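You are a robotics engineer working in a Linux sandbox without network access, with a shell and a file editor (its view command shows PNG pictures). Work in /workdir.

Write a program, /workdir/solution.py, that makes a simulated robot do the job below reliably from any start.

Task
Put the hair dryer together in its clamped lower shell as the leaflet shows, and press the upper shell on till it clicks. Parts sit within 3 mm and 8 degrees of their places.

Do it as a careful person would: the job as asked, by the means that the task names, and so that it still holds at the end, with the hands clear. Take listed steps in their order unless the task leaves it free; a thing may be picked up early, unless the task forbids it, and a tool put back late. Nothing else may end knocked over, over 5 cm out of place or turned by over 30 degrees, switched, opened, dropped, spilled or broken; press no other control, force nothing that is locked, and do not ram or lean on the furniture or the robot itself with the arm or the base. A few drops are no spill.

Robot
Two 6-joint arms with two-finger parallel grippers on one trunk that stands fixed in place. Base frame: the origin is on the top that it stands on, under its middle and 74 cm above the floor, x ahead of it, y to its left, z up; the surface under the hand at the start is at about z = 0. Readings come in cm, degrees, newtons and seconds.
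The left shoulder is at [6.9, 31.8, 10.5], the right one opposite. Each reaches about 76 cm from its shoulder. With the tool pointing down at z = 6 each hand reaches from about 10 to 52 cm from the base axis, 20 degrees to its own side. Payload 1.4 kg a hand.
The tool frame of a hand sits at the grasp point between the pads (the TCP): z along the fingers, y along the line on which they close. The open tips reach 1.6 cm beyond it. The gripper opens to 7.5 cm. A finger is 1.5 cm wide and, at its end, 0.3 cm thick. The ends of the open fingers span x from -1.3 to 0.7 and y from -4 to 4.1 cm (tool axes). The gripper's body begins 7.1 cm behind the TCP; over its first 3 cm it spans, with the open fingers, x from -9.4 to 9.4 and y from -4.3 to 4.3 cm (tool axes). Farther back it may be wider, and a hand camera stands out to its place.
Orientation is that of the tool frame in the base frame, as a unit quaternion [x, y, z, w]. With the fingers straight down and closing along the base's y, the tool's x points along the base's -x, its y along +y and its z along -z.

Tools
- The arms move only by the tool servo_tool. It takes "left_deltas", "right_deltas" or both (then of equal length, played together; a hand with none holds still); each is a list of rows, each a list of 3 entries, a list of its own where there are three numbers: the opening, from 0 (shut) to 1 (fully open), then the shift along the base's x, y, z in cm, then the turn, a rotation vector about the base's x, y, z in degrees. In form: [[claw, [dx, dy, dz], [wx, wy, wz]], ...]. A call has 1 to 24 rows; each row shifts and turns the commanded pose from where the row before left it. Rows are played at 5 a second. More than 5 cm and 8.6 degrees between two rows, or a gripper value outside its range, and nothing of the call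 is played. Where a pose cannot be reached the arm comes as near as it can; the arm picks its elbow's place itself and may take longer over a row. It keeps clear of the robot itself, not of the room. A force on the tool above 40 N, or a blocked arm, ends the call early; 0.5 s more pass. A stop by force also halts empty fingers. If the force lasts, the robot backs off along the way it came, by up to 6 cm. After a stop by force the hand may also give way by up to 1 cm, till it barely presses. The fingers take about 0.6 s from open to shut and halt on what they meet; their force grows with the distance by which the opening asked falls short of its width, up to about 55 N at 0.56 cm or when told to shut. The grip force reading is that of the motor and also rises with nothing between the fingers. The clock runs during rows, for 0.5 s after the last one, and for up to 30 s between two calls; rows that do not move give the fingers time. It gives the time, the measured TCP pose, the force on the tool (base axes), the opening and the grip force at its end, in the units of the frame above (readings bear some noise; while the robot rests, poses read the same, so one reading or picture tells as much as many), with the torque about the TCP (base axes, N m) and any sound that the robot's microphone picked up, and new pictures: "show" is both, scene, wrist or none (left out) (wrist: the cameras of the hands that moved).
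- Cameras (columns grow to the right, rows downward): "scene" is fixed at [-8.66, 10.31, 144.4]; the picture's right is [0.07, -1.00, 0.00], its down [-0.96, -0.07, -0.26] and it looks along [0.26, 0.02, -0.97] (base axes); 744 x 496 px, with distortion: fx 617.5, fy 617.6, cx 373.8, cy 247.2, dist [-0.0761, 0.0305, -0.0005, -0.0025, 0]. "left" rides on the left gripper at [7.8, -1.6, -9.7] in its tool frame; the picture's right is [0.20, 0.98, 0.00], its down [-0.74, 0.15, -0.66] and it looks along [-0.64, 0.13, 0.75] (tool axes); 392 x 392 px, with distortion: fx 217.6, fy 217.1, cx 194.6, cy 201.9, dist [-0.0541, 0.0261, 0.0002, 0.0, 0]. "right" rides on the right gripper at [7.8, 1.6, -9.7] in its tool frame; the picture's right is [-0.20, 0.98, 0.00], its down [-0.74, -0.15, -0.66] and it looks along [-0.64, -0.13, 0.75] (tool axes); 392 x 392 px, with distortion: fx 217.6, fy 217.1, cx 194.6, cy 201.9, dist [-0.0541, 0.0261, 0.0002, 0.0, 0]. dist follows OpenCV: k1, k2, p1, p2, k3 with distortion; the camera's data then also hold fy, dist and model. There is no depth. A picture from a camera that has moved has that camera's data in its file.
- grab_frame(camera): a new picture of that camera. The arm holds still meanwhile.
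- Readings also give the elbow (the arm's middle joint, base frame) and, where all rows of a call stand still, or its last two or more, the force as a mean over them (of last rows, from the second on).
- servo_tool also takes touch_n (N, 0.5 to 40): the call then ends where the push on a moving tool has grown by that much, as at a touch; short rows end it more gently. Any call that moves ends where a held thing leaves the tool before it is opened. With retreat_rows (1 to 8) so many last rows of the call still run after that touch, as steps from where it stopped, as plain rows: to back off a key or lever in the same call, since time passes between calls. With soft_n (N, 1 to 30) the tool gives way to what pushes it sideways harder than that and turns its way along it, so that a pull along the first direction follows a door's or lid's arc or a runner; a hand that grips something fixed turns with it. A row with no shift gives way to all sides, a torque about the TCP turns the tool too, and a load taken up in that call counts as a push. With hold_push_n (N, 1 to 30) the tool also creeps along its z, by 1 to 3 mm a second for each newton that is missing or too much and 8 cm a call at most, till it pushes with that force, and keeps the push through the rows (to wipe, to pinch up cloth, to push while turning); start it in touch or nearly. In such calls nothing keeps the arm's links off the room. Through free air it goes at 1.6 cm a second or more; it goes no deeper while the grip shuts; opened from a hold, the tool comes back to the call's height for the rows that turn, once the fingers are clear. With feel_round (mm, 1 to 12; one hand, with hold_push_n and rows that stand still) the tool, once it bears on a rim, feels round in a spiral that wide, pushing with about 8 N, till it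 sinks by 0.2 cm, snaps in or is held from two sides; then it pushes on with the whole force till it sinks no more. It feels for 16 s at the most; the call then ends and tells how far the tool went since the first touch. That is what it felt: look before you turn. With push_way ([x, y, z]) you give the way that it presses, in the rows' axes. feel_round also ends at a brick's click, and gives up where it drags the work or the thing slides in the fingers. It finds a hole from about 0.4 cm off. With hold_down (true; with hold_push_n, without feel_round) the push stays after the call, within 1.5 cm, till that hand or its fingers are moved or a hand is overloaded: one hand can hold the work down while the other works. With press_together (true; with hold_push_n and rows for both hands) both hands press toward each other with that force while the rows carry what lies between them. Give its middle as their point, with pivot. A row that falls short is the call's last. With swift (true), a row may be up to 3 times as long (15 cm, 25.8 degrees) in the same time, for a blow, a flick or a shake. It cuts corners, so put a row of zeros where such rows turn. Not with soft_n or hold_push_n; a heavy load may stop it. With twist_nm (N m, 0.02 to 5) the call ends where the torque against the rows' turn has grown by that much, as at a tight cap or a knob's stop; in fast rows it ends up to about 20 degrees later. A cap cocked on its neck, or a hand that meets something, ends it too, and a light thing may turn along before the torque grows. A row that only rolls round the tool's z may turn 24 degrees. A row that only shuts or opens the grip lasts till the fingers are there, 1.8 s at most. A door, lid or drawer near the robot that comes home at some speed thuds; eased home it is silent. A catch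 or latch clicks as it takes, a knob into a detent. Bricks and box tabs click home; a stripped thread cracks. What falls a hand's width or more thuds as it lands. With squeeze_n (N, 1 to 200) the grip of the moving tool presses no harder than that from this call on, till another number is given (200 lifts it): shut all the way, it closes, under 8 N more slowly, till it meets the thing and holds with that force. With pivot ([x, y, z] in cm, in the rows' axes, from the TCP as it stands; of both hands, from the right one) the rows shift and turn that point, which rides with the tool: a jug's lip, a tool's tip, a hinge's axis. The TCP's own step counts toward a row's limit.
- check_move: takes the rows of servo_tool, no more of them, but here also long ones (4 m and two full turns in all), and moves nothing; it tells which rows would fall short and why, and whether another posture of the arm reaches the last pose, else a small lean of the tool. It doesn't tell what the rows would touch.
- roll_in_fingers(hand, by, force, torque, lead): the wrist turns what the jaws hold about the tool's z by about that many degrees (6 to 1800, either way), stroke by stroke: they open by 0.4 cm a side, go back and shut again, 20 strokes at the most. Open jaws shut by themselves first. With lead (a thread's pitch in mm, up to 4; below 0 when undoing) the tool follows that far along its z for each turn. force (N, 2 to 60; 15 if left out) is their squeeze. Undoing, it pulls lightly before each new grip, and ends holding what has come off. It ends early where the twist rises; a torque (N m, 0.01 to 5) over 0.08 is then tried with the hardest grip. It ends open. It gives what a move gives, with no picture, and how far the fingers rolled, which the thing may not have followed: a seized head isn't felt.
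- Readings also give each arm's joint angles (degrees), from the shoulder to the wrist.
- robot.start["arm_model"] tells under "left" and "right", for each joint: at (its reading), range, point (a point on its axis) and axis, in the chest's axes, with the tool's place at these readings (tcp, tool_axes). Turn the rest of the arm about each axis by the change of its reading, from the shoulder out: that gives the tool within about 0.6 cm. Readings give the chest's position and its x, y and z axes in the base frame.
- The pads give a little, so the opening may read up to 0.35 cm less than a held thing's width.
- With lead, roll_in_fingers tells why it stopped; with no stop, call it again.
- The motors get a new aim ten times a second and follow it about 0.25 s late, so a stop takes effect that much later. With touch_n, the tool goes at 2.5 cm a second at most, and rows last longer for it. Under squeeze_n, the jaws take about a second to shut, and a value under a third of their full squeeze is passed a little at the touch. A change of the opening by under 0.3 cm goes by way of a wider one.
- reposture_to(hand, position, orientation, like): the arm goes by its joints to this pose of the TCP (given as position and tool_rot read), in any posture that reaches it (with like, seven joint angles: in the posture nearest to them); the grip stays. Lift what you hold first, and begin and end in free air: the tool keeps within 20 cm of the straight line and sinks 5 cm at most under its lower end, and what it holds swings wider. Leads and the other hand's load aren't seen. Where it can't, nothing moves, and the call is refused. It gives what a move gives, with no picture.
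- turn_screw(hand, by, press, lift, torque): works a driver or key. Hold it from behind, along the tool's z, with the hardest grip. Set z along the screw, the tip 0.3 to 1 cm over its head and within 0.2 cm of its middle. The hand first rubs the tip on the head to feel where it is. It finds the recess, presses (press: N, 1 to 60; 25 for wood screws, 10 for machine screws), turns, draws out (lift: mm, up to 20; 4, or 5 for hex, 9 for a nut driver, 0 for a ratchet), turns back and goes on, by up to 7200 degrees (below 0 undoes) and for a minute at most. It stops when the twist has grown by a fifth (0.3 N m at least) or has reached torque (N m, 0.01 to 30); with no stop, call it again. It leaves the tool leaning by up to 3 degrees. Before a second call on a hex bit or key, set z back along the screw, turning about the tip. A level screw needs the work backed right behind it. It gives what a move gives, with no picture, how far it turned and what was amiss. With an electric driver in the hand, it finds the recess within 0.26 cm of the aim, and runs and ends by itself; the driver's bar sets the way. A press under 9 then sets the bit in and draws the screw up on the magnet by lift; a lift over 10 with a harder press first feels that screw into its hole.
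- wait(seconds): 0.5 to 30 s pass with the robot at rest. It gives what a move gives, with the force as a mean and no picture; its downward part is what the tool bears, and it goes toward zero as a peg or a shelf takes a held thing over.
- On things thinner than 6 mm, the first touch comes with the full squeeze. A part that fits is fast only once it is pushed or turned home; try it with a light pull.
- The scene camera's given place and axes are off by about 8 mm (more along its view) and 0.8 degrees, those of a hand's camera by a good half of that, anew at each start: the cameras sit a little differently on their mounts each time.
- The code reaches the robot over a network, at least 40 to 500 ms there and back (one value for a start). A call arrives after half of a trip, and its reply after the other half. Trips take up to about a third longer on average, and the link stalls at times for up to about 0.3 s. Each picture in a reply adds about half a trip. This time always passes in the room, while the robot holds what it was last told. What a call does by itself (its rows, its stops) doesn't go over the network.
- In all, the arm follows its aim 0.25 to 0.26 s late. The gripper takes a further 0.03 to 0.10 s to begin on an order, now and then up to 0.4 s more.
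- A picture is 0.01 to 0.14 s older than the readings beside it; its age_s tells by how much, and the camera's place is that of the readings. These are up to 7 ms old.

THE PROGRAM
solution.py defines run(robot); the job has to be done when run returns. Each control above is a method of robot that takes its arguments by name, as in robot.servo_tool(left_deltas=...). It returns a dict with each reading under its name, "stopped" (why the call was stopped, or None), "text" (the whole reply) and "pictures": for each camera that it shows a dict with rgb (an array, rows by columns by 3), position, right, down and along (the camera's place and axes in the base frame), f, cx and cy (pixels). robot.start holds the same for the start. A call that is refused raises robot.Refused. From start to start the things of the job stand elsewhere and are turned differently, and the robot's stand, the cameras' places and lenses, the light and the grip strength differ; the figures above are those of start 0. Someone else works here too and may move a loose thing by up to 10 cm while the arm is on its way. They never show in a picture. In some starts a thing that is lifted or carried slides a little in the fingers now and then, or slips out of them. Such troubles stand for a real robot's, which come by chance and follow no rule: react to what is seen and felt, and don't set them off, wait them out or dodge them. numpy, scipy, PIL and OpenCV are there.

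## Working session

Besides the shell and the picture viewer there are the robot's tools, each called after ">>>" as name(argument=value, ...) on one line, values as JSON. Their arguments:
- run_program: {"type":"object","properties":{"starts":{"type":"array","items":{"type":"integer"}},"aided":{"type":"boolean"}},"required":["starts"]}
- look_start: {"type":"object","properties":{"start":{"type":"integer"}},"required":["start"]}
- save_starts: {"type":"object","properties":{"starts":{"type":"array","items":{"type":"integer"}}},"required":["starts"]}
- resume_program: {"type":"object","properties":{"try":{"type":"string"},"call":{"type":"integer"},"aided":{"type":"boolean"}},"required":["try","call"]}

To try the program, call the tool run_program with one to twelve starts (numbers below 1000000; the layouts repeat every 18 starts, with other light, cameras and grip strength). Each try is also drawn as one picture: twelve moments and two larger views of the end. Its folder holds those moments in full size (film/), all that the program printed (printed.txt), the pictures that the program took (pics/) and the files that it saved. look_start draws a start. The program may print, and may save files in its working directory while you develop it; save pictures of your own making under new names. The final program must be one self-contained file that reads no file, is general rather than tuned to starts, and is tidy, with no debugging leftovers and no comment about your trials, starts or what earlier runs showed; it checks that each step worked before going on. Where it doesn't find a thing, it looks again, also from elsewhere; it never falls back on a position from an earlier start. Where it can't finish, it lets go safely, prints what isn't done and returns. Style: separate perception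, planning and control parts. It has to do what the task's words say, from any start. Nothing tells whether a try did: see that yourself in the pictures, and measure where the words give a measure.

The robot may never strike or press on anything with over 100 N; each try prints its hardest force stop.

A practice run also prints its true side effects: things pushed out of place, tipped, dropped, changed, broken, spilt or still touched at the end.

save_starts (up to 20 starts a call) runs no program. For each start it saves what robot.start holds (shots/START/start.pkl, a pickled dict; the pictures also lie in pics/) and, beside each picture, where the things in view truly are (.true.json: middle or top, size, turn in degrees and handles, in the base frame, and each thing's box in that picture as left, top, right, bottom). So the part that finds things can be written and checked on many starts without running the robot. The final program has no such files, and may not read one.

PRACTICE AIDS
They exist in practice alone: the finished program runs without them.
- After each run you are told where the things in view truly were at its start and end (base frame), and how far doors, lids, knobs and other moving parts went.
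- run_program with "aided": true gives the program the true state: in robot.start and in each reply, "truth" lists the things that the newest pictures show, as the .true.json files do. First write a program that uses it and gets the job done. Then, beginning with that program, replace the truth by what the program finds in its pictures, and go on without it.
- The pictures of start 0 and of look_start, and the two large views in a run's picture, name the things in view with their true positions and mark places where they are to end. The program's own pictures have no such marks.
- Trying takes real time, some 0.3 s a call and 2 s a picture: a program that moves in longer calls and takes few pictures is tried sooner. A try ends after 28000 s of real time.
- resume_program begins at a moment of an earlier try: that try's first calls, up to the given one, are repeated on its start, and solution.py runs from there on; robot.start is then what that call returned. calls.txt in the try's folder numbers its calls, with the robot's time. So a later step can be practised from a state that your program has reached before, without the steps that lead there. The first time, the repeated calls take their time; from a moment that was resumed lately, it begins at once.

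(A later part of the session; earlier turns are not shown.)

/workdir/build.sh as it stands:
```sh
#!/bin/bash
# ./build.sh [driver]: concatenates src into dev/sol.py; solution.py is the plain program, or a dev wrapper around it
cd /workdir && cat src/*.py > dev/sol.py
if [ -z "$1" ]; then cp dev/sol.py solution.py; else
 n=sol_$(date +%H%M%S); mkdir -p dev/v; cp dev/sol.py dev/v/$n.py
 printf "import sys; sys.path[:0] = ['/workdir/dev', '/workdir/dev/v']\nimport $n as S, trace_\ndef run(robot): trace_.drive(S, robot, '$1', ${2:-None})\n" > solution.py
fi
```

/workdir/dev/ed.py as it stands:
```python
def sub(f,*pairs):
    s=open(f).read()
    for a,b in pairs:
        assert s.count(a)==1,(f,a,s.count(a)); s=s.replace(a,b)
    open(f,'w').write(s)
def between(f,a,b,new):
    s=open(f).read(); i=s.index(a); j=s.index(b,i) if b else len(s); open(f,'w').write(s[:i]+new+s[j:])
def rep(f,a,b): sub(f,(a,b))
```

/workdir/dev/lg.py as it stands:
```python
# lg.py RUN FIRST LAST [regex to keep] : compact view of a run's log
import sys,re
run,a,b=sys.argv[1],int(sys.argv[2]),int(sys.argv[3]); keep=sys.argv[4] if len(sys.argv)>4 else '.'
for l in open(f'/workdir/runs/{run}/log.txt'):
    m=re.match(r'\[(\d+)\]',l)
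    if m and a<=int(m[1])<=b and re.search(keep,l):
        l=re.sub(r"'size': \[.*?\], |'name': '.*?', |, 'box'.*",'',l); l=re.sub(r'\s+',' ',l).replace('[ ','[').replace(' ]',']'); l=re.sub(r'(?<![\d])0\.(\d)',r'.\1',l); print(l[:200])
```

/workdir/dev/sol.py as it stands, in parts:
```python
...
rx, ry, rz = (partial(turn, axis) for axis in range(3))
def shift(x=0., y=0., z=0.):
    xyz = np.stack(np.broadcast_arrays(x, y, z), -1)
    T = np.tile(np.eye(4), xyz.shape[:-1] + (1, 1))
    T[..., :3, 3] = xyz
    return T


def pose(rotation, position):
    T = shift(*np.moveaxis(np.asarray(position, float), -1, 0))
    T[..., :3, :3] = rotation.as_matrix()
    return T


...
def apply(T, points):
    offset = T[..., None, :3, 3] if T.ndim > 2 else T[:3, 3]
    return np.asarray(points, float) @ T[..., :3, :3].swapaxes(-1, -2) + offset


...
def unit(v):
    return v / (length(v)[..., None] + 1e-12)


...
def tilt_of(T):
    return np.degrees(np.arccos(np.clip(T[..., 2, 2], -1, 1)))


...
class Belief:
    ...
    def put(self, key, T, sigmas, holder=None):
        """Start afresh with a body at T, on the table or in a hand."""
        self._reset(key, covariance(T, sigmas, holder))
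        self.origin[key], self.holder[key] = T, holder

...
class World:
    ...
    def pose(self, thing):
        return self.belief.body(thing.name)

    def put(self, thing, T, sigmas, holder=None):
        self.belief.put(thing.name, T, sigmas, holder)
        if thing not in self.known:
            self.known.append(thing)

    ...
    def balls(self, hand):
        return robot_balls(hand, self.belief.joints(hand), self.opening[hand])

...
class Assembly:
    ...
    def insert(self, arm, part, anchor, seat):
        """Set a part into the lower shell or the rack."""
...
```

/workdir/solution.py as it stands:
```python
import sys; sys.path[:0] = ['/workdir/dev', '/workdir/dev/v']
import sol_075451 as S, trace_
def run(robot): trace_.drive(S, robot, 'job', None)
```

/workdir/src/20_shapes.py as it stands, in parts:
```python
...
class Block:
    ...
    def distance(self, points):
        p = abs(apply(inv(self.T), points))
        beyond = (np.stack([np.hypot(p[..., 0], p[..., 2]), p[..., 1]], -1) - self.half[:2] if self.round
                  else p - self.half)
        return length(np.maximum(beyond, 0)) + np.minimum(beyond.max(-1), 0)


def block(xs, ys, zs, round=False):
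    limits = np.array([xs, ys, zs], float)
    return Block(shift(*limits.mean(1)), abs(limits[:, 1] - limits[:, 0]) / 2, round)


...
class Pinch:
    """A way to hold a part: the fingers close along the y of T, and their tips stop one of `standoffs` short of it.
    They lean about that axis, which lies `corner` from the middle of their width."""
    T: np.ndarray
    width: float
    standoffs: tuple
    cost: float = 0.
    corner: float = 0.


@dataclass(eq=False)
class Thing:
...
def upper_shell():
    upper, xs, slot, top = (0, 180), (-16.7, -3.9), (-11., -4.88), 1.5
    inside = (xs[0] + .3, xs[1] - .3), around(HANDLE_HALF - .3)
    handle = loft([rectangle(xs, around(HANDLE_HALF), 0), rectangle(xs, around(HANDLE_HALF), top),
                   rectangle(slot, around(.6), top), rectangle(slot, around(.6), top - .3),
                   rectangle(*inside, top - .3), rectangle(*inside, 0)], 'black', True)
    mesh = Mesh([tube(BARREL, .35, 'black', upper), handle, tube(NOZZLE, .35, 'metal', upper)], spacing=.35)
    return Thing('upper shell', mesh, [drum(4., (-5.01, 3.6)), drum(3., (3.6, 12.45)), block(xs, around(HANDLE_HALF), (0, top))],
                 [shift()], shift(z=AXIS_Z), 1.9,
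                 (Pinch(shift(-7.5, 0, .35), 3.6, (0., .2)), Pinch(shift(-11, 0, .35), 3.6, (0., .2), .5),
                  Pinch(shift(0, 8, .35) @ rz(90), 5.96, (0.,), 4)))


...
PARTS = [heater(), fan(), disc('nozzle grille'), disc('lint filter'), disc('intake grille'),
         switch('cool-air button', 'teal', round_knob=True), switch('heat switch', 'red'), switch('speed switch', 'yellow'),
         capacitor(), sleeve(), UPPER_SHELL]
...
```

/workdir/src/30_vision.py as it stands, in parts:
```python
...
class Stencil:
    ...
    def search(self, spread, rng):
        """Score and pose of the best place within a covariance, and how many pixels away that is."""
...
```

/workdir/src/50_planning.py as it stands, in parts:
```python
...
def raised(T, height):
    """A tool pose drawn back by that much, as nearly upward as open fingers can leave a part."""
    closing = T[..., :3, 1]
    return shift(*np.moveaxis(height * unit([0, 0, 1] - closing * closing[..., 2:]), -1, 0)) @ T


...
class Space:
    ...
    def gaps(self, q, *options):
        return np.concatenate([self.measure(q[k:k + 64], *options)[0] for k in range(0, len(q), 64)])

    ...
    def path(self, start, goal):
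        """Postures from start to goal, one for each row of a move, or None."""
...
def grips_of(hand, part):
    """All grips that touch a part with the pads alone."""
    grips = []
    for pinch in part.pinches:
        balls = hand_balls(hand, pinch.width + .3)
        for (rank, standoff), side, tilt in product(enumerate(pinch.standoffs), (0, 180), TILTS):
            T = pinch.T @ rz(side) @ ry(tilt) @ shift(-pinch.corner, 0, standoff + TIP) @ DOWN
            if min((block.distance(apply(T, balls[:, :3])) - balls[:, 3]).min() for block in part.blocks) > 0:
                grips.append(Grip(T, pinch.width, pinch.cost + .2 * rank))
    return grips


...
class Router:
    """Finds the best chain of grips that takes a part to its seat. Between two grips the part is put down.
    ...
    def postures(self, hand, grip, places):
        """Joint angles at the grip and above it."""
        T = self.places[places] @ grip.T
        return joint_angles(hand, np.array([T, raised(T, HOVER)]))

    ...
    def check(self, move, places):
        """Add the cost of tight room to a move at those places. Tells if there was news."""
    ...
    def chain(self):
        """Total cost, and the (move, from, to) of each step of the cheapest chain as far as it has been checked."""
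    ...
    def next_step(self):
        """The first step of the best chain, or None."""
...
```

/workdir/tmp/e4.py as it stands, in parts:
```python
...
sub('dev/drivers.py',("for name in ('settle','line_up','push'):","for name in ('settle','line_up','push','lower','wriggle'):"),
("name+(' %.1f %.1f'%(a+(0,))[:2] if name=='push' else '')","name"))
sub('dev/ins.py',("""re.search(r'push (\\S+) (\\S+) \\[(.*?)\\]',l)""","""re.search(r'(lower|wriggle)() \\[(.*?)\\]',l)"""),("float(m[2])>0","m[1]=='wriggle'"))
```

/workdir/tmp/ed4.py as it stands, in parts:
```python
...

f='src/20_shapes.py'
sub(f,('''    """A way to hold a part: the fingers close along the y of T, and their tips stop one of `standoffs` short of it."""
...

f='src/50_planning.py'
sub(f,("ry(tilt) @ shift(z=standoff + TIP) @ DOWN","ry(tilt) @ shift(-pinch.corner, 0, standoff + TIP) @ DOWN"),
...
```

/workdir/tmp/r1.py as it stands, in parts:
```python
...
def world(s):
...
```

View /workdir/tmp/a.png

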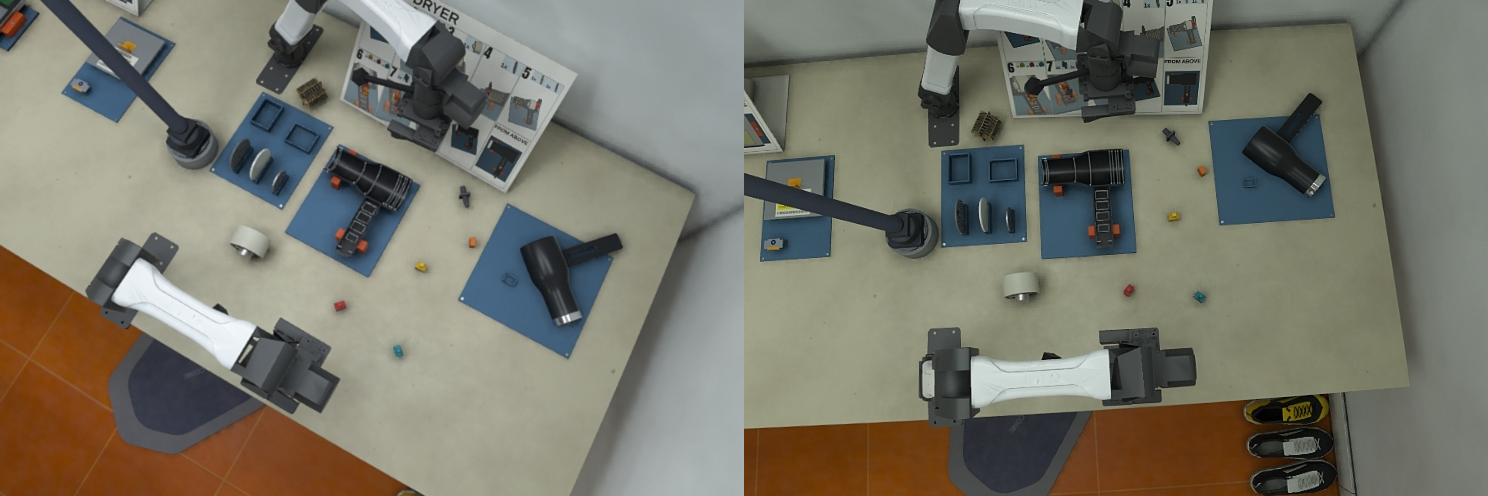

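```bash
cd /workdir && rm -f tmp/a.png; python - <<'E'
import sys; sys.path.insert(0,'dev')
from ed import rep as sub, between
f='src/20_shapes.py'
sub(f,"""    cost: float = 0.
    corner: float = 0.
""","""    cost: float = 0.
    corner: float = 0.
    inside: bool = False     # one finger reaches into the part
""")
sub(f,"""    return Thing('upper shell', mesh,""","""    rim = [Pinch(ry(roll) @ shift(0, -3.7, 3.7) @ rx(90 - dip), .75, (0.,), 6 + dip / 8, inside=True)
           for roll in (-20, 0, 20) for dip in (8, 16)]
    return Thing('upper shell', mesh,""")
sub(f,"Pinch(shift(0, 8, .35) @ rz(90), 5.96, (0.,), 4)))","Pinch(shift(0, 8, .35) @ rz(90), 5.96, (0.,), 4), *rim))")
f='src/50_planning.py'
sub(f,"""            if min((block.distance(apply(T, balls[:, :3])) - balls[:, 3]).min() for block in part.blocks) > 0:
""","""            gap = min((block.distance(apply(T, balls[:, :3])) - balls[:, 3]).min() for block in part.blocks)
            if abs(tilt) <= 50 if pinch.inside else gap > 0:
""")
sub(f,"""    closing = T[..., :3, 1]
    return shift(*np.moveaxis(height * unit([0, 0, 1] - closing * closing[..., 2:]), -1, 0)) @ T""",
"""    closing = T[..., :3, 1]
    way = np.where(abs(closing[..., 2:]) < .85, unit([0, 0, 1] - closing * closing[..., 2:]), -T[..., :3, 2])
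    return shift(*np.moveaxis(height * way, -1, 0)) @ T""")
E
./build.sh job; cat > tmp/r9.py <<'E'
import sys; sys.path.insert(0,'dev'); sys.path.insert(0,'tmp')
from r1 import *
w=world(27)
for p in S.PARTS[:-1]: w.put(p,w.pose(S.LOWER_SHELL)@p.seat,[.1]*6)
p=S.UPPER_SHELL; t0=time.time(); r=S.Router(w,p); step=r.next_step(); cost,steps=r.chain(); print(cost,time.time()-t0,len(r.moves))
print(w.pose(p)[:3,3],w.pose(S.LEAFLET)[:3,3],w.pose(S.LOWER_SHELL)[:3,3])
r=S.Router(w,p); o=r.origins
for m in np.flatnonzero(np.isfinite(r.costs[:,o[0]])):
    c0=r.costs[m,o[0]]; h,g=r.moves[m]; q=r.postures(h,g,o).reshape(-1,6); r.check(m,o)
    print(m,h,g.width,g.cost,'%.1f %.1f'%(c0,r.costs[m,o[0]]),q[0].round(),r.spaces[h].gaps(q,g.width,.15),'lean',180-S.tilt_of(r.places[o[0]]@g.T).round())
if step:
  for m,a,b in steps: print(m,r.moves[m][0],r.places[b][:3,3],(r.places[b]@r.moves[m][1].T)[:3,3],180-S.tilt_of(r.places[b]@r.moves[m][1].T))
E
python tmp/r9.py | cut -c1-170 | head -70
```

```text
25.72348403930664 4.2029359340667725 906
[77.8  13.04  0.2 ] [42.79 24.16  0.  ] [40.6 10.8  0. ]
282 left 0.75 7.0 9.2 inf [ -10.   59.  -14. -120.  -17.  -78.] [-0.01 -1.72] lean 76.0
283 left 0.75 7.0 9.0 inf [ -13.   59.  -16. -116.   -4.  -77.] [-0.53 -3.06] lean 73.0
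284 left 0.75 7.0 8.9 inf [ -17.   61.  -22. -110.    9.  -76.] [-2.17 -3.22] lean 71.0
285 left 0.75 7.0 8.9 inf [ -17.   62.  -24. -108.   13.  -76.] [-2.6  -2.38] lean 71.0
286 left 0.75 7.0 8.8 inf [ -19.   63.  -28. -104.   18.  -75.] [-1.93 -1.23] lean 70.0
287 left 0.75 7.0 8.8 inf [ -19.   65.  -32. -101.   21.  -74.] [-1.22 -0.35] lean 70.0
288 left 0.75 7.0 8.9 16.6 [ -11.   58.  -16. -112.   13.  102.] [-0.01 -0.06] lean 70.0
289 left 0.75 7.0 8.9 inf [ -10.   59.  -15. -113.    9.  102.] [ 0.28 -0.79] lean 70.0
290 left 0.75 7.0 8.9 inf [  -9.   59.  -15. -115.    4.  101.] [ 0.69 -1.75] lean 71.0
291 left 0.75 7.0 8.9 inf [  -7.   60.  -16. -115.    0.  101.] [ 0.1 -2.1] lean 71.0
311 left 0.75 8.0 9.9 inf [  -6.   60.  -22. -106.  -32.  -84.] [ 0.32 -1.48] lean 72.0
312 left 0.75 8.0 9.8 inf [ -10.   58.  -20. -106.  -19.  -83.] [ 0.99 -1.41] lean 69.0
313 left 0.75 8.0 9.7 inf [ -13.   58.  -22. -103.   -6.  -82.] [ 0.14 -1.87] lean 67.0
314 left 0.75 8.0 9.6 inf [-16.  61. -27. -99.   7. -81.] [-1.55 -2.58] lean 65.0
315 left 0.75 8.0 9.6 inf [-17.  62. -29. -97.  11. -80.] [-1.94 -1.74] lean 65.0
316 left 0.75 8.0 9.6 inf [-18.  64. -33. -94.  16. -79.] [-1.41 -0.6 ] lean 65.0
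317 left 0.75 8.0 9.6 inf [-19.  65. -37. -92.  20. -79.] [-0.7   0.26] lean 65.0
318 left 0.75 8.0 9.6 12.7 [ -11.   58.  -21. -101.   12.   97.] [0.4  0.33] lean 65.0
319 left 0.75 8.0 9.6 inf [ -10.   58.  -21. -102.    8.   97.] [ 0.61 -0.39] lean 65.0
320 left 0.75 8.0 9.6 inf [  -8.   58.  -21. -102.    3.   96.] [ 1.12 -1.34] lean 65.0
321 left 0.75 8.0 9.6 inf [  -7.   59.  -22. -103.   -1.   96.] [ 0.81 -1.63] lean 65.0
322 left 0.75 8.0 9.7 inf [  -4.   62.  -26. -102.  -14.   94.] [-1.75 -1.89] lean 67.0
323 left 0.75 8.0 9.8 inf [ -1.  68. -35. -99. -26.  93.] [-4.55 -4.66] lean 69.0
338 left 0.75 7.0 9.6 inf [  -0.   72.  -35. -110.  -63. -102.] [-4.3  -5.69] lean 82.0
339 left 0.75 7.0 9.5 inf [  -2.   66.  -22. -122.  -51.  -98.] [-4.79 -5.31] lean 82.0
340 left 0.75 7.0 9.5 inf [  -5.   63.  -14. -129.  -38.  -96.] [-2.46 -4.21] lean 82.0
341 left 0.75 7.0 9.5 inf [  -9.   62.   -9. -133.  -25.  -95.] [-0.48 -2.16] lean 82.0
342 left 0.75 7.0 9.6 inf [ -12.   62.   -8. -136.  -11.  -94.] [-0.44 -2.55] lean 82.0
348 left 0.75 7.0 9.7 inf [ -13.   62.   -8. -138.   20.   86.] [-0.3   0.02] lean 85.0
349 left 0.75 7.0 9.7 inf [ -12.   62.   -8. -138.   15.   86.] [-0.19 -0.62] lean 85.0
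350 left 0.75 7.0 9.7 inf [ -11.   62.   -8. -137.   10.   86.] [ 0.07 -1.45] lean 84.0
351 left 0.75 7.0 9.6 inf [ -10.   62.   -9. -137.    6.   85.] [ 0.11 -2.05] lean 84.0
352 left 0.75 7.0 9.6 inf [  -6.   63.  -12. -134.   -7.   85.] [-1.96 -2.28] lean 83.0
353 left 0.75 7.0 9.6 inf [  -3.   66.  -19. -129.  -20.   84.] [-4.19 -4.85] lean 82.0
354 left 0.75 7.0 9.5 inf [  -1.   71.  -30. -122.  -33.   83.] [-4.7 -4.6] lean 82.0
355 left 0.75 7.0 9.5 inf [   1.   79.  -48. -110.  -45.   82.] [-4.16 -6.38] lean 82.0
369 left 0.75 8.0 10.2 inf [  -3.   64.  -26. -103.  -49. -106.] [-3.2  -4.85] lean 74.0
370 left 0.75 8.0 10.1 inf [  -6.   60.  -17. -113.  -37. -102.] [-0.92 -2.39] lean 74.0
371 left 0.75 8.0 10.1 inf [  -9.   58.  -12. -119.  -24. -100.] [ 0.62 -1.3 ] lean 74.0
372 left 0.75 8.0 10.1 inf [ -13.   58.  -10. -123.  -10.  -98.] [ 0.47 -1.58] lean 75.0
373 left 0.75 8.0 10.2 inf [ -16.   60.  -12. -124.    3.  -97.] [-1.23 -3.47] lean 76.0
378 left 0.75 8.0 10.4 14.1 [ -14.   59.  -10. -128.   20.   81.] [0.29 0.96] lean 80.0
379 left 0.75 8.0 10.4 16.1 [ -13.   59.  -10. -128.   16.   81.] [0.11 0.34] lean 79.0
380 left 0.75 8.0 10.3 inf [ -11.   58.  -10. -127.   11.   81.] [ 0.3  -0.47] lean 78.0
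381 left 0.75 8.0 10.3 inf [ -10.   58.  -10. -126.    7.   81.] [ 0.69 -1.06] lean 78.0
382 left 0.75 8.0 10.2 inf [  -7.   59.  -14. -122.   -6.   80.] [-0.29 -1.02] lean 76.0
383 left 0.75 8.0 10.1 inf [  -4.   62.  -21. -115.  -19.   79.] [-2.64 -3.25] lean 75.0
384 left 0.75 8.0 10.1 inf [  -1.   68.  -33. -106.  -31.   77.] [-4.8  -4.83] lean 74.0
385 left 0.75 8.0 10.2 inf [  1.  78. -55. -91. -43.  75.] [-4.78 -5.98] lean 74.0
415 left 0.75 7.0 9.6 inf [  -0.   72.  -35. -117.  -40.   63.] [-4.66 -5.08] lean 82.0
443 left 0.75 8.0 10.6 inf [  -6.   61.  -12. -131.  -13.   64.] [-1.53 -2.1 ] lean 83.0
444 left 0.75 8.0 10.3 inf [  -3.   63.  -21. -120.  -25.   62.] [-2.89 -3.87] lean 79.0
445 left 0.75 8.0 10.1 inf [  -1.   68.  -35. -104.  -36.   58.] [-4.13 -4.48] lean 75.0
318 left [ 18.75 -13.66   0.  ] [ 23.43 -13.87   4.16] 64.62798471214624
33 left [40.6  10.8   5.27] [40.6   3.85  7.12] 19.99999999999997
```

>>> run_program(starts=[27,30,32], aided=true)

```text
start 27: the program ran to its end; ended at 1257 s after 768 calls; force stops 0; side effects: none; picture: runs/019_start27/film.png
truly, at the start (base frame, cm): nozzle grille middle [21.0, 1.5, 3.0], turned 0.0 degrees; lint filter middle [16.0, 2.5, 4.1], turned 0.0 degrees; intake grille middle [11.0, 2.5, 4.1], turned 0.0 degrees; heater coil middle [16.4, 22.8, 2.6], turned 65.0 degrees; fan motor middle [23.1, -13.4, 3.6], turned 96.0 degrees; cool-air button middle [59.3, -17.2, 1.6], turned -42.0 degrees; heat switch middle [44.9, -14.9, 1.6], turned -133.0 degrees; speed switch middle [55.3, 0.0, 1.6], turned 4.0 degrees; capacitor middle [62.3, 9.7, 1.1], turned 115.0 degrees; cord sleeve middle [56.5, 17.9, 1.2], turned 39.0 degrees; upper dryer shell middle [84.9, 15.0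, 2.2], turned 136.0 degrees; leaflet middle [43.3, 33.8, 13.3], turned -3.0 degrees
truly, at the end (base frame, cm): cool-air button middle [40.6, 4.9, 5.5], turned -2.0 degrees; heat switch middle [40.6, 2.6, 5.5], turned 0.0 degrees; speed switch middle [40.6, 0.3, 5.5], turned 0.0 degrees; capacitor middle [40.6, -2.2, 5.0], turned 180.0 degrees; cord sleeve middle [40.5, -5.8, 5.2], turned 0.0 degrees; upper dryer shell middle [36.9, 4.2, 7.2], turned 0.0 degrees; leaflet middle [43.3, 33.8, 13.3], turned -3.0 degrees
   [36] STOPPED stopped in row 8 (left hand): the held thing left the tool; the commanded pose is now the measured one
heater coil: stopped in row 8 (left hand): the held thing left the tool; the commanded pose is now the measured one
heater coil: the heater coil is not where it was
   [170] STOPPED stopped in row 17 (left hand): the held thing left the tool; the commanded pose is now the measured one
   [170] heard: thud
fan motor: stopped in row 17 (left hand): the held thing left the tool; the commanded pose is now the measured one
   [741] heard: snap
The hair dryer is assembled and its upper shell has clicked home.
calls 768 cpu 364 s robot time 1256.6 MB 251

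start 30: the program ran to its end; ended at 1060 s after 597 calls; force stops 0; side effects: none; picture: runs/019_start30/film.png
truly, at the start (base frame, cm): nozzle grille middle [31.5, 39.0, 3.0], turned -90.0 degrees; lint filter middle [32.5, 44.0, 4.1], turned -90.0 degrees; intake grille middle [32.5, 49.0, 4.1], turned -90.0 degrees; heater coil middle [55.7, 49.1, 2.6], turned -82.0 degrees; fan motor middle [44.0, 50.6, 4.1], turned -90.0 degrees; cool-air button middle [34.1, 7.8, 1.6], turned -17.0 degrees; heat switch middle [40.2, 9.4, 1.6], turned 33.0 degrees; speed switch middle [43.8, 4.7, 1.6], turned -107.0 degrees; capacitor middle [18.2, 12.5, 1.1], turned -29.0 degrees; cord sleeve middle [18.2, -14.8, 1.2], turned 160.0 degrees; upper dryer shell middle [50.2, -17.8, 2.3], turned -3.0 degrees; clean sled middle [30.0, 91.0, 1.6], turned -90.0 degrees; taped drive lid middle [42.1, 87.0, 2.5], turned -90.0 degrees
truly, at the end (base frame, cm): cool-air button middle [34.9, 19.4, 5.5], turned 90.0 degrees; heat switch middle [32.6, 19.4, 5.5], turned 90.0 degrees; speed switch middle [30.3, 19.4, 5.5], turned -90.0 degrees; cord sleeve middle [24.2, 19.4, 5.2], turned -90.0 degrees; upper dryer shell middle [34.2, 23.1, 7.2], turned -90.0 degrees; leaflet middle [60.8, 20.3, 13.3], turned -92.0 degrees
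   [575] heard: snap
The hair dryer is assembled and its upper shell has clicked home.
calls 597 cpu 223 s robot time 1060.2 MB 277

start 32: the program ran to its end; ended at 1165 s after 667 calls; force stops 0; side effects: none; picture: runs/019_start32/film.png
truly, at the start (base frame, cm): nozzle grille middle [31.5, 39.0, 3.0], turned -90.0 degrees; lint filter middle [32.5, 44.0, 4.1], turned -90.0 degrees; intake grille middle [32.5, 49.0, 4.1], turned -90.0 degrees; heater coil middle [31.4, 33.6, 3.1], turned -63.0 degrees; fan motor middle [46.8, 62.0, 3.6], turned -112.0 degrees; cool-air button middle [36.7, 1.8, 1.6], turned -44.0 degrees; heat switch middle [22.5, -26.0, 1.6], turned -40.0 degrees; speed switch middle [47.5, -1.0, 1.6], turned -2.0 degrees; capacitor middle [38.7, 10.0, 1.1], turned 148.0 degrees; cord sleeve middle [42.2, -36.5, 1.2], turned 63.0 degrees; upper dryer shell middle [52.6, -19.5, 2.2], turned 79.0 degrees; clean sled middle [30.0, 91.0, 1.6], turned -90.0 degrees; taped drive lid middle [42.1, 87.0, 2.5], turned -90.0 degrees
truly, at the end (base frame, cm): cool-air button middle [34.9, 19.4, 5.5], turned 90.0 degrees; heat switch middle [32.6, 19.4, 5.5], turned 90.0 degrees; speed switch middle [30.3, 19.4, 5.5], turned -90.0 degrees; cord sleeve middle [24.2, 19.3, 5.2], turned -91.0 degrees; upper dryer shell middle [34.1, 23.1, 7.2], turned -90.0 degrees; leaflet middle [60.8, 25.6, 13.3], turned -91.0 degrees
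   [660] heard: snap
The hair dryer is assembled and its upper shell has clicked home.
calls 667 cpu 132 s robot time 1164.4 MB 230
```

```bash
cd /workdir; cp -r src tmp/src_019; cat > dev/endcheck.py <<'E'
# endcheck.py RUN...: true poses of the inner parts before the shell goes on (aided runs), against the fixture
import sys,re,glob
for run in sorted(d for a in sys.argv[1:] for d in glob.glob(f'/workdir/runs/{a}*')):
    last={}
    for l in open(run+'/log.txt'):
        if m:=re.search(r"IN PLACE\? (.*?) (True|False).*'centre': (\[.*?\]), 'yaw': (.*?), 'tilt': (\d+)",l): last[m[1]]=f'{m[1][:6]}{m[3].replace(", "," ")}y{float(m[4]):.0f}t{m[5]}'
    print(run[14:],' '.join(last.values()))
E
python dev/endcheck.py 019; python dev/lg.py 019_start27 0 800 "ROUTE|SETB" | cut -c1-130; python dev/lg.py 019_start27 650 715 "upper|opening|lower \[" | cut -c1-190
```

```text
019_start27 heater[32.5 10.5 5.1] 'size': [5.4 5.2 5.2]y0t4 fan mo[39.8 10.5 5.1] 'size': [5.4 7.2 7.2]y0t3 nozzle[28.7 10.5 5.1] 'size': [0.4 5.2 5.2]y0t4 lint f[43.6 10.5 5.1] 'size': [0.4 7.2 7.2]y0t10 intake[44.9 10.5 5.1] 'size': [0.4 7.2 7.2]y0t12 cool-a[40.6 4.9 5.5] 'size': [2.2 1.4 3.1]y-2t0 heat s[40.6 2.6 5.5] 'size': [2.2 1.4 3.1]y0t0 speed [40.6 0.3 5.5] 'size': [2.2 1.4 3.1]y0t0 capaci[40.6 -2.2 5.0] 'size': [1.8 1.1 2.1]y180t0 cord s[40.5 -5.8 5.2] 'size': [2.2 4.6 2.4]y0t0 upper [36.9 4.2 7.2] 'size': [17.4 20.5 3.9]y0t0
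019_start30 heater[40.5 27.5 5.1] 'size': [5.4 5.2 5.2]y-90t21 fan mo[40.5 20.2 5.2] 'size': [5.4 7.2 7.2]y-90t2 nozzle[40.5 31.3 5.1] 'size': [0.4 5.2 5.2]y-90t4 lint f[40.5 16.4 5.1] 'size': [0.4 7.2 7.2]y-90t3 intake[40.5 15.1 5.2] 'size': [0.4 7.2 7.2]y-90t1 cool-a[34.9 19.4 5.5] 'size': [2.2 1.4 3.1]y90t0 heat s[32.6 19.4 5.5] 'size': [2.2 1.4 3.1]y90t0 speed [30.3 19.4 5.5] 'size': [2.2 1.4 3.1]y-91t0 capaci[27.8 19.4 5.0] 'size': [1.8 1.1 2.1]y90t0 cord s[24.2 19.4 5.2] 'size': [2.2 4.6 2.4]y-90t0 upper [34.2 23.1 7.2] 'size': [17.4 20.5 3.9]y-90t0
019_start32 heater[40.5 27.5 5.2] 'size': [5.4 5.2 5.2]y-90t2 fan mo[40.5 20.2 5.1] 'size': [5.4 7.2 7.2]y-90t22 nozzle[40.5 31.3 5.1] 'size': [0.4 5.2 5.2]y-90t4 lint f[40.5 16.4 5.1] 'size': [0.4 7.2 7.2]y-90t3 intake[40.5 15.0 5.2] 'size': [0.4 7.2 7.2]y-90t2 cool-a[34.9 19.4 5.5] 'size': [2.2 1.4 3.1]y90t0 heat s[32.6 19.4 5.5] 'size': [2.2 1.4 3.1]y90t0 speed [30.3 19.4 5.5] 'size': [2.2 1.4 3.1]y-90t0 capaci[27.8 19.4 5.0] 'size': [1.8 1.1 2.1]y-90t0 cord s[24.2 19.3 5.2] 'size': [2.2 4.6 2.4]y-91t0 upper [34.1 23.1 7.3] 'size': [17.4 20.5 3.9]y-90t0
[23] ROUTE heater coil left lean0 w5.4 to [33. 10.] .6 (0s) 
[35] ROUTE heater coil left lean0 w5.4 to [33. 11.] .2 (0s) 
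[36] SETBACK stopped in row 8 (left hand): the held thing left the tool; the commanded pose is now the measured one 
[46] ROUTE heater coil right lean40 w5.2 to [35. -20.] > right lean20 w5.4 to [33. 10.] 10.4 (10s) 
[63] ROUTE heater coil right lean42 w5.2 to [35. -20.] > right lean20 w5.4 to [33. 11.] 4.1 (0s) 
[82] ROUTE heater coil right lean20 w5.4 to [33. 11.] .8 (0s) 
[86] SETBACK the heater coil is not where it was 
[92] ROUTE heater coil right lean20 w5.4 to [33. 11.] 1.0 (0s) 
[104] ROUTE heater coil right lean20 w5.4 to [33. 11.] .3 (0s) 
[150] ROUTE fan motor left lean10 w4.0 to [41. 11.] .7 (0s) 
[169] ROUTE fan motor left lean1 w4.0 to [41. 11.] .2 (0s) 
[170] SETBACK stopped in row 17 (left hand): the held thing left the tool; the commanded pose is now the measured one 
[182] ROUTE fan motor right lean47 w2.7 to [25. -19.] > left lean10 w4.0 to [41. 11.] 8.6 (1s) 
[200] ROUTE fan motor right lean47 w2.7 to [31. -15.] > left lean10 w4.0 to [41. 11.] 3.8 (2s) 
[220] ROUTE fan motor left lean10 w4.0 to [41. 11.] .5 (0s) 
[237] ROUTE fan motor left lean9 w4.0 to [41. 11.] .3 (0s) 
[265] ROUTE nozzle grille left lean10 w.4 to [29. 11.] .6 (0s) 
[277] ROUTE nozzle grille left lean10 w.4 to [29. 11.] .2 (0s) 
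[307] ROUTE lint filter left lean20 w.4 to [44. 10.] .7 (0s) 
[320] ROUTE lint filter left lean19 w.4 to [44. 11.] .5 (0s) 
[347] ROUTE intake grille left lean20 w.4 to [45. 11.] 1.0 (0s) 
[358] ROUTE intake grille left lean21 w.4 to [45. 11.] .6 (0s) 
[389] ROUTE cool-air button right lean30 w.8 to [41. 5.] 1.5 (0s) 
[404] ROUTE cool-air button right lean28 w.8 to [41. 5.] .6 (0s) 
[436] ROUTE heat switch right lean20 w.8 to [41. 3.] .6 (0s) 
[451] ROUTE heat switch right lean18 w.8 to [41. 3.] .4 (0s) 
[481] ROUTE speed switch left lean47 w.8 to [45. -20.] > right lean20 w.8 to [41. 0.] 5.0 (2s) 
[494] ROUTE speed switch left lean45 w.8 to [25. -20.] > right lean20 w.8 to [41. 0.] 3.3 (0s) 
[512] ROUTE speed switch right lean20 w.8 to [41. 0.] .5 (0s) 
[537] ROUTE speed switch right lean18 w.8 to [41. 0.] .3 (0s) 
[569] ROUTE capacitor left lean43 w1.1 to [41. -2.] 3.6 (0s) 
[584] ROUTE capacitor left lean43 w1.1 to [41. -2.] 1.4 (0s) 
[612] ROUTE cord sleeve left lean20 w4.6 to [41. -6.] 5.4 (2s) 
[625] ROUTE cord sleeve left lean20 w4.6 to [41. -6.] .5 (0s) 
[662] ROUTE upper shell left lean65 w.8 to [19. -14.] > left lean20 w3.6 to [41. 10.] 22.6 (1s) 
[674] ROUTE upper shell left lean65 w.8 to [19. -14.] > left lean20 w3.6 to [41. 10.] 5.0 (0s) 
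[706] ROUTE upper shell left lean20 w3.6 to [41. 10.] .6 (0s) 
[726] ROUTE upper shell left lean21 w3.6 to [41. 10.] .4 (0s) 
[655] FIND upper shell t None 
[657] recognise upper shell [657] q.86 at [85.13 15.02 1.61] y-134 err [.23 .02 -.59] y0 (t0) 24s 
[659] track 659 upper shell q.82 c.71 e.64 n317 d[-.01 .14 -.25 .24 -.11 .02] at [85.15 15.08 1.59] y-134 err [.25 .08 -.61] y0 (t0) 
[659] recognise upper shell [657, 659] q.77 at [85.15 15.08 1.59] y-134 err [.25 .08 -.61] y0 (t0) 24s 
[662] track 659 upper shell q.84 c.75 e.64 n318 d[.02 .08 -.14 .19 -.16 .02] at [85.15 15.08 1.64] y-134 err [.25 .08 -.56] y0 (t0) 
[662] recognise upper shell [657, 659, 662] q.81 at [85.15 15.08 1.64] y-134 err [.25 .08 -.56] y0 (t0) 25s 
[662] ROUTE upper shell left lean65 w.8 to [19. -14.] > left lean20 w3.6 to [41. 10.] 22.6 (1s) 
[662] PICK left upper shell t None 
[667] track 667 upper shell q.94 c.86 e.69 n246 d[-.1 -.08 .1 -.1 -.04 -.09] at [85.08 15.05 1.67] y-134 err [.18 .05 -.53] y0 (t0) 
[669] track 669 upper shell q1.00 c.87 e.77 n245 d[-.03 -.05 .03 -.11 -.03 -.04] at [85.06 15.04 1.68] y-134 err [.16 .04 -.52] y0 (t0) 
[672] opening left .00 -> .53 grip 33.5 
[674] track 674 upper shell FAIL at [86.18 15.44 6.07] y-133 err [.78 .54 2.27] y2 (t13) loc [-.2 -0. -.11 -0. -.89 -0.] 
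[674] ROUTE upper shell left lean65 w.8 to [19. -14.] > left lean20 w3.6 to [41. 10.] 5.0 (0s) 
[674] PUT_DOWN left upper shell t None 
[679] track 679 upper shell FAIL at [17.02 -17.89 4.75] y90 err [-.08 -.89 2.05] y1 (t10) loc [-.2 -0. -.11 -0. -.89 -0.] 
[700] lower [.01 -0. 1.43 -2.68 .45 -.1] F [1.7 -2.1 5.1] o .69 
[701] lower [.05 -.01 1.31 -2.66 .46 -.1] F [1.3 -.6 6.2] o .7 
[702] lower [.02 .01 1.26 -2.66 .47 -.09] F [-1. .1 5.6] o .7 
[704] opening left 1.95 -> 2.03 grip 2.4 
[706] track 706 upper shell q.86 c.85 e.58 n182 d[1.62 4.03 -.1 4.66 2.05 -3.54] at [17.09 -16.79 2.2] y91 err [-.11 -.09 .3] y0 (t0) 
[706] ROUTE upper shell left lean20 w3.6 to [41. 10.] .6 (0s) 
[706] PICK left upper shell t None 
[712] track 712 upper shell q.94 c.92 e.64 n209 d[.14 -.04 .1 -.12 .02 .05] at [17.16 -16.81 2.26] y91 err [-.04 -.11 .36] y0 (t0) 
```

```bash
cd /workdir && sed -i "s/(\\\\\[\.\*?\\\\\]), 'yaw'/(\\\\[[^\\\\]]*\\\\]).*?'yaw'/" dev/endcheck.py; grep -n "IN PLACE" dev/endcheck.py; ./build.sh; wc -l solution.py; python -c "import solution"
```

```text
6:        if m:=re.search(r"IN PLACE\? (.*?) (True|False).*'centre': (\[[^\]]*\]).*?'yaw': (.*?), 'tilt': (\d+)",l): last[m[1]]=f'{m[1][:6]}{m[3].replace(", "," ")}y{float(m[4]):.0f}t{m[5]}'
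2361 solution.py
```

>>> run_program(starts=[100,101,102])

```text
start 100: the program ran to its end; ended at 1115 s after 622 calls; force stops 0; side effects: none; picture: runs/020_start100/film.png
truly, at the start (base frame, cm): nozzle grille middle [26.5, 44.0, 3.0], turned -90.0 degrees; lint filter middle [27.5, 49.0, 4.1], turned -90.0 degrees; intake grille middle [27.5, 54.0, 4.1], turned -90.0 degrees; heater coil middle [12.1, 46.7, 2.6], turned -170.0 degrees; fan motor middle [30.1, 64.2, 3.6], turned -117.0 degrees; cool-air button middle [20.2, 15.9, 1.6], turned 132.0 degrees; heat switch middle [24.3, 4.3, 1.6], turned 63.0 degrees; speed switch middle [40.7, 8.8, 1.6], turned 62.0 degrees; capacitor middle [31.9, -23.8, 1.4], turned -20.0 degrees; upper dryer shell middle [54.6, -13.0, 2.1], turned 99.0 degrees; leaflet middle [57.5, 23.4, 13.3], turned -91.0 degrees
truly, at the end (base frame, cm): nozzle grille middle [35.5, 36.3, 5.1], turned -90.0 degrees; cool-air button middle [29.9, 24.4, 5.5], turned 90.0 degrees; heat switch middle [27.6, 24.4, 5.5], turned 90.0 degrees; cord sleeve middle [19.2, 24.4, 5.2], turned -90.0 degrees; upper dryer shell middle [29.1, 28.1, 7.2], turned -90.0 degrees; leaflet middle [57.5, 23.4, 13.3], turned -91.0 degrees
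The hair dryer is assembled and its upper shell has clicked home.

start 101: the program ran to its end; ended at 780 s after 527 calls; force stops 0; side effects: none; picture: runs/020_start101/film.png
truly, at the start (base frame, cm): nozzle grille middle [26.5, 44.0, 3.0], turned -90.0 degrees; lint filter middle [27.5, 49.0, 4.1], turned -90.0 degrees; intake grille middle [27.5, 54.0, 4.1], turned -90.0 degrees; heater coil middle [21.1, 62.9, 2.6], turned -4.0 degrees; fan motor middle [31.7, 67.5, 3.6], turned -96.0 degrees; capacitor middle [31.9, -16.8, 1.4], turned -101.0 degrees; upper dryer shell middle [51.3, -12.5, 2.1], turned -74.0 degrees; clean sled middle [25.0, 96.0, 1.6], turned -90.0 degrees; taped drive lid middle [37.1, 92.0, 2.5], turned -90.0 degrees
truly, at the end (base frame, cm): nozzle grille middle [35.5, 36.3, 5.1], turned -90.0 degrees; cool-air button middle [29.9, 24.4, 5.5], turned 89.0 degrees; heat switch middle [27.6, 24.4, 5.5], turned 90.0 degrees; upper dryer shell middle [29.1, 28.1, 7.2], turned -90.0 degrees; leaflet middle [57.4, 22.0, 13.3], turned -90.0 degrees
The hair dryer is assembled and its upper shell has clicked home.

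start 102: the program ran to its end; ended at 1000 s after 647 calls; force stops 0; side effects: none; picture: runs/020_start102/film.png
truly, at the start (base frame, cm): nozzle grille middle [31.5, 39.0, 3.0], turned -90.0 degrees; lint filter middle [32.5, 44.0, 4.1], turned -90.0 degrees; intake grille middle [32.5, 49.0, 4.1], turned -90.0 degrees; heater coil middle [55.7, 49.1, 2.6], turned -82.0 degrees; fan motor middle [44.0, 50.6, 4.1], turned -90.0 degrees; cool-air button middle [34.1, 7.8, 1.6], turned -17.0 degrees; heat switch middle [40.2, 9.4, 1.6], turned 33.0 degrees; speed switch middle [43.8, 4.7, 1.6], turned -107.0 degrees; capacitor middle [18.2, 12.5, 1.1], turned -29.0 degrees; cord sleeve middle [18.2, -14.8, 1.2], turned 160.0 degrees; upper dryer shell middle [50.2, -17.8, 2.3], turned -3.0 degrees; clean sled middle [30.0, 91.0, 1.6], turned -90.0 degrees; taped drive lid middle [42.1, 87.0, 2.5], turned -90.0 degrees
truly, at the end (base frame, cm): cool-air button middle [34.9, 19.4, 5.5], turned 89.0 degrees; heat switch middle [32.6, 19.4, 5.5], turned 90.0 degrees; speed switch middle [30.3, 19.4, 5.5], turned -90.0 degrees; cord sleeve middle [24.2, 19.3, 5.2], turned -89.0 degrees; upper dryer shell middle [34.1, 23.1, 7.2], turned -90.0 degrees; leaflet middle [60.8, 20.3, 13.3], turned -92.0 degrees
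The hair dryer is assembled and its upper shell has clicked home.
```

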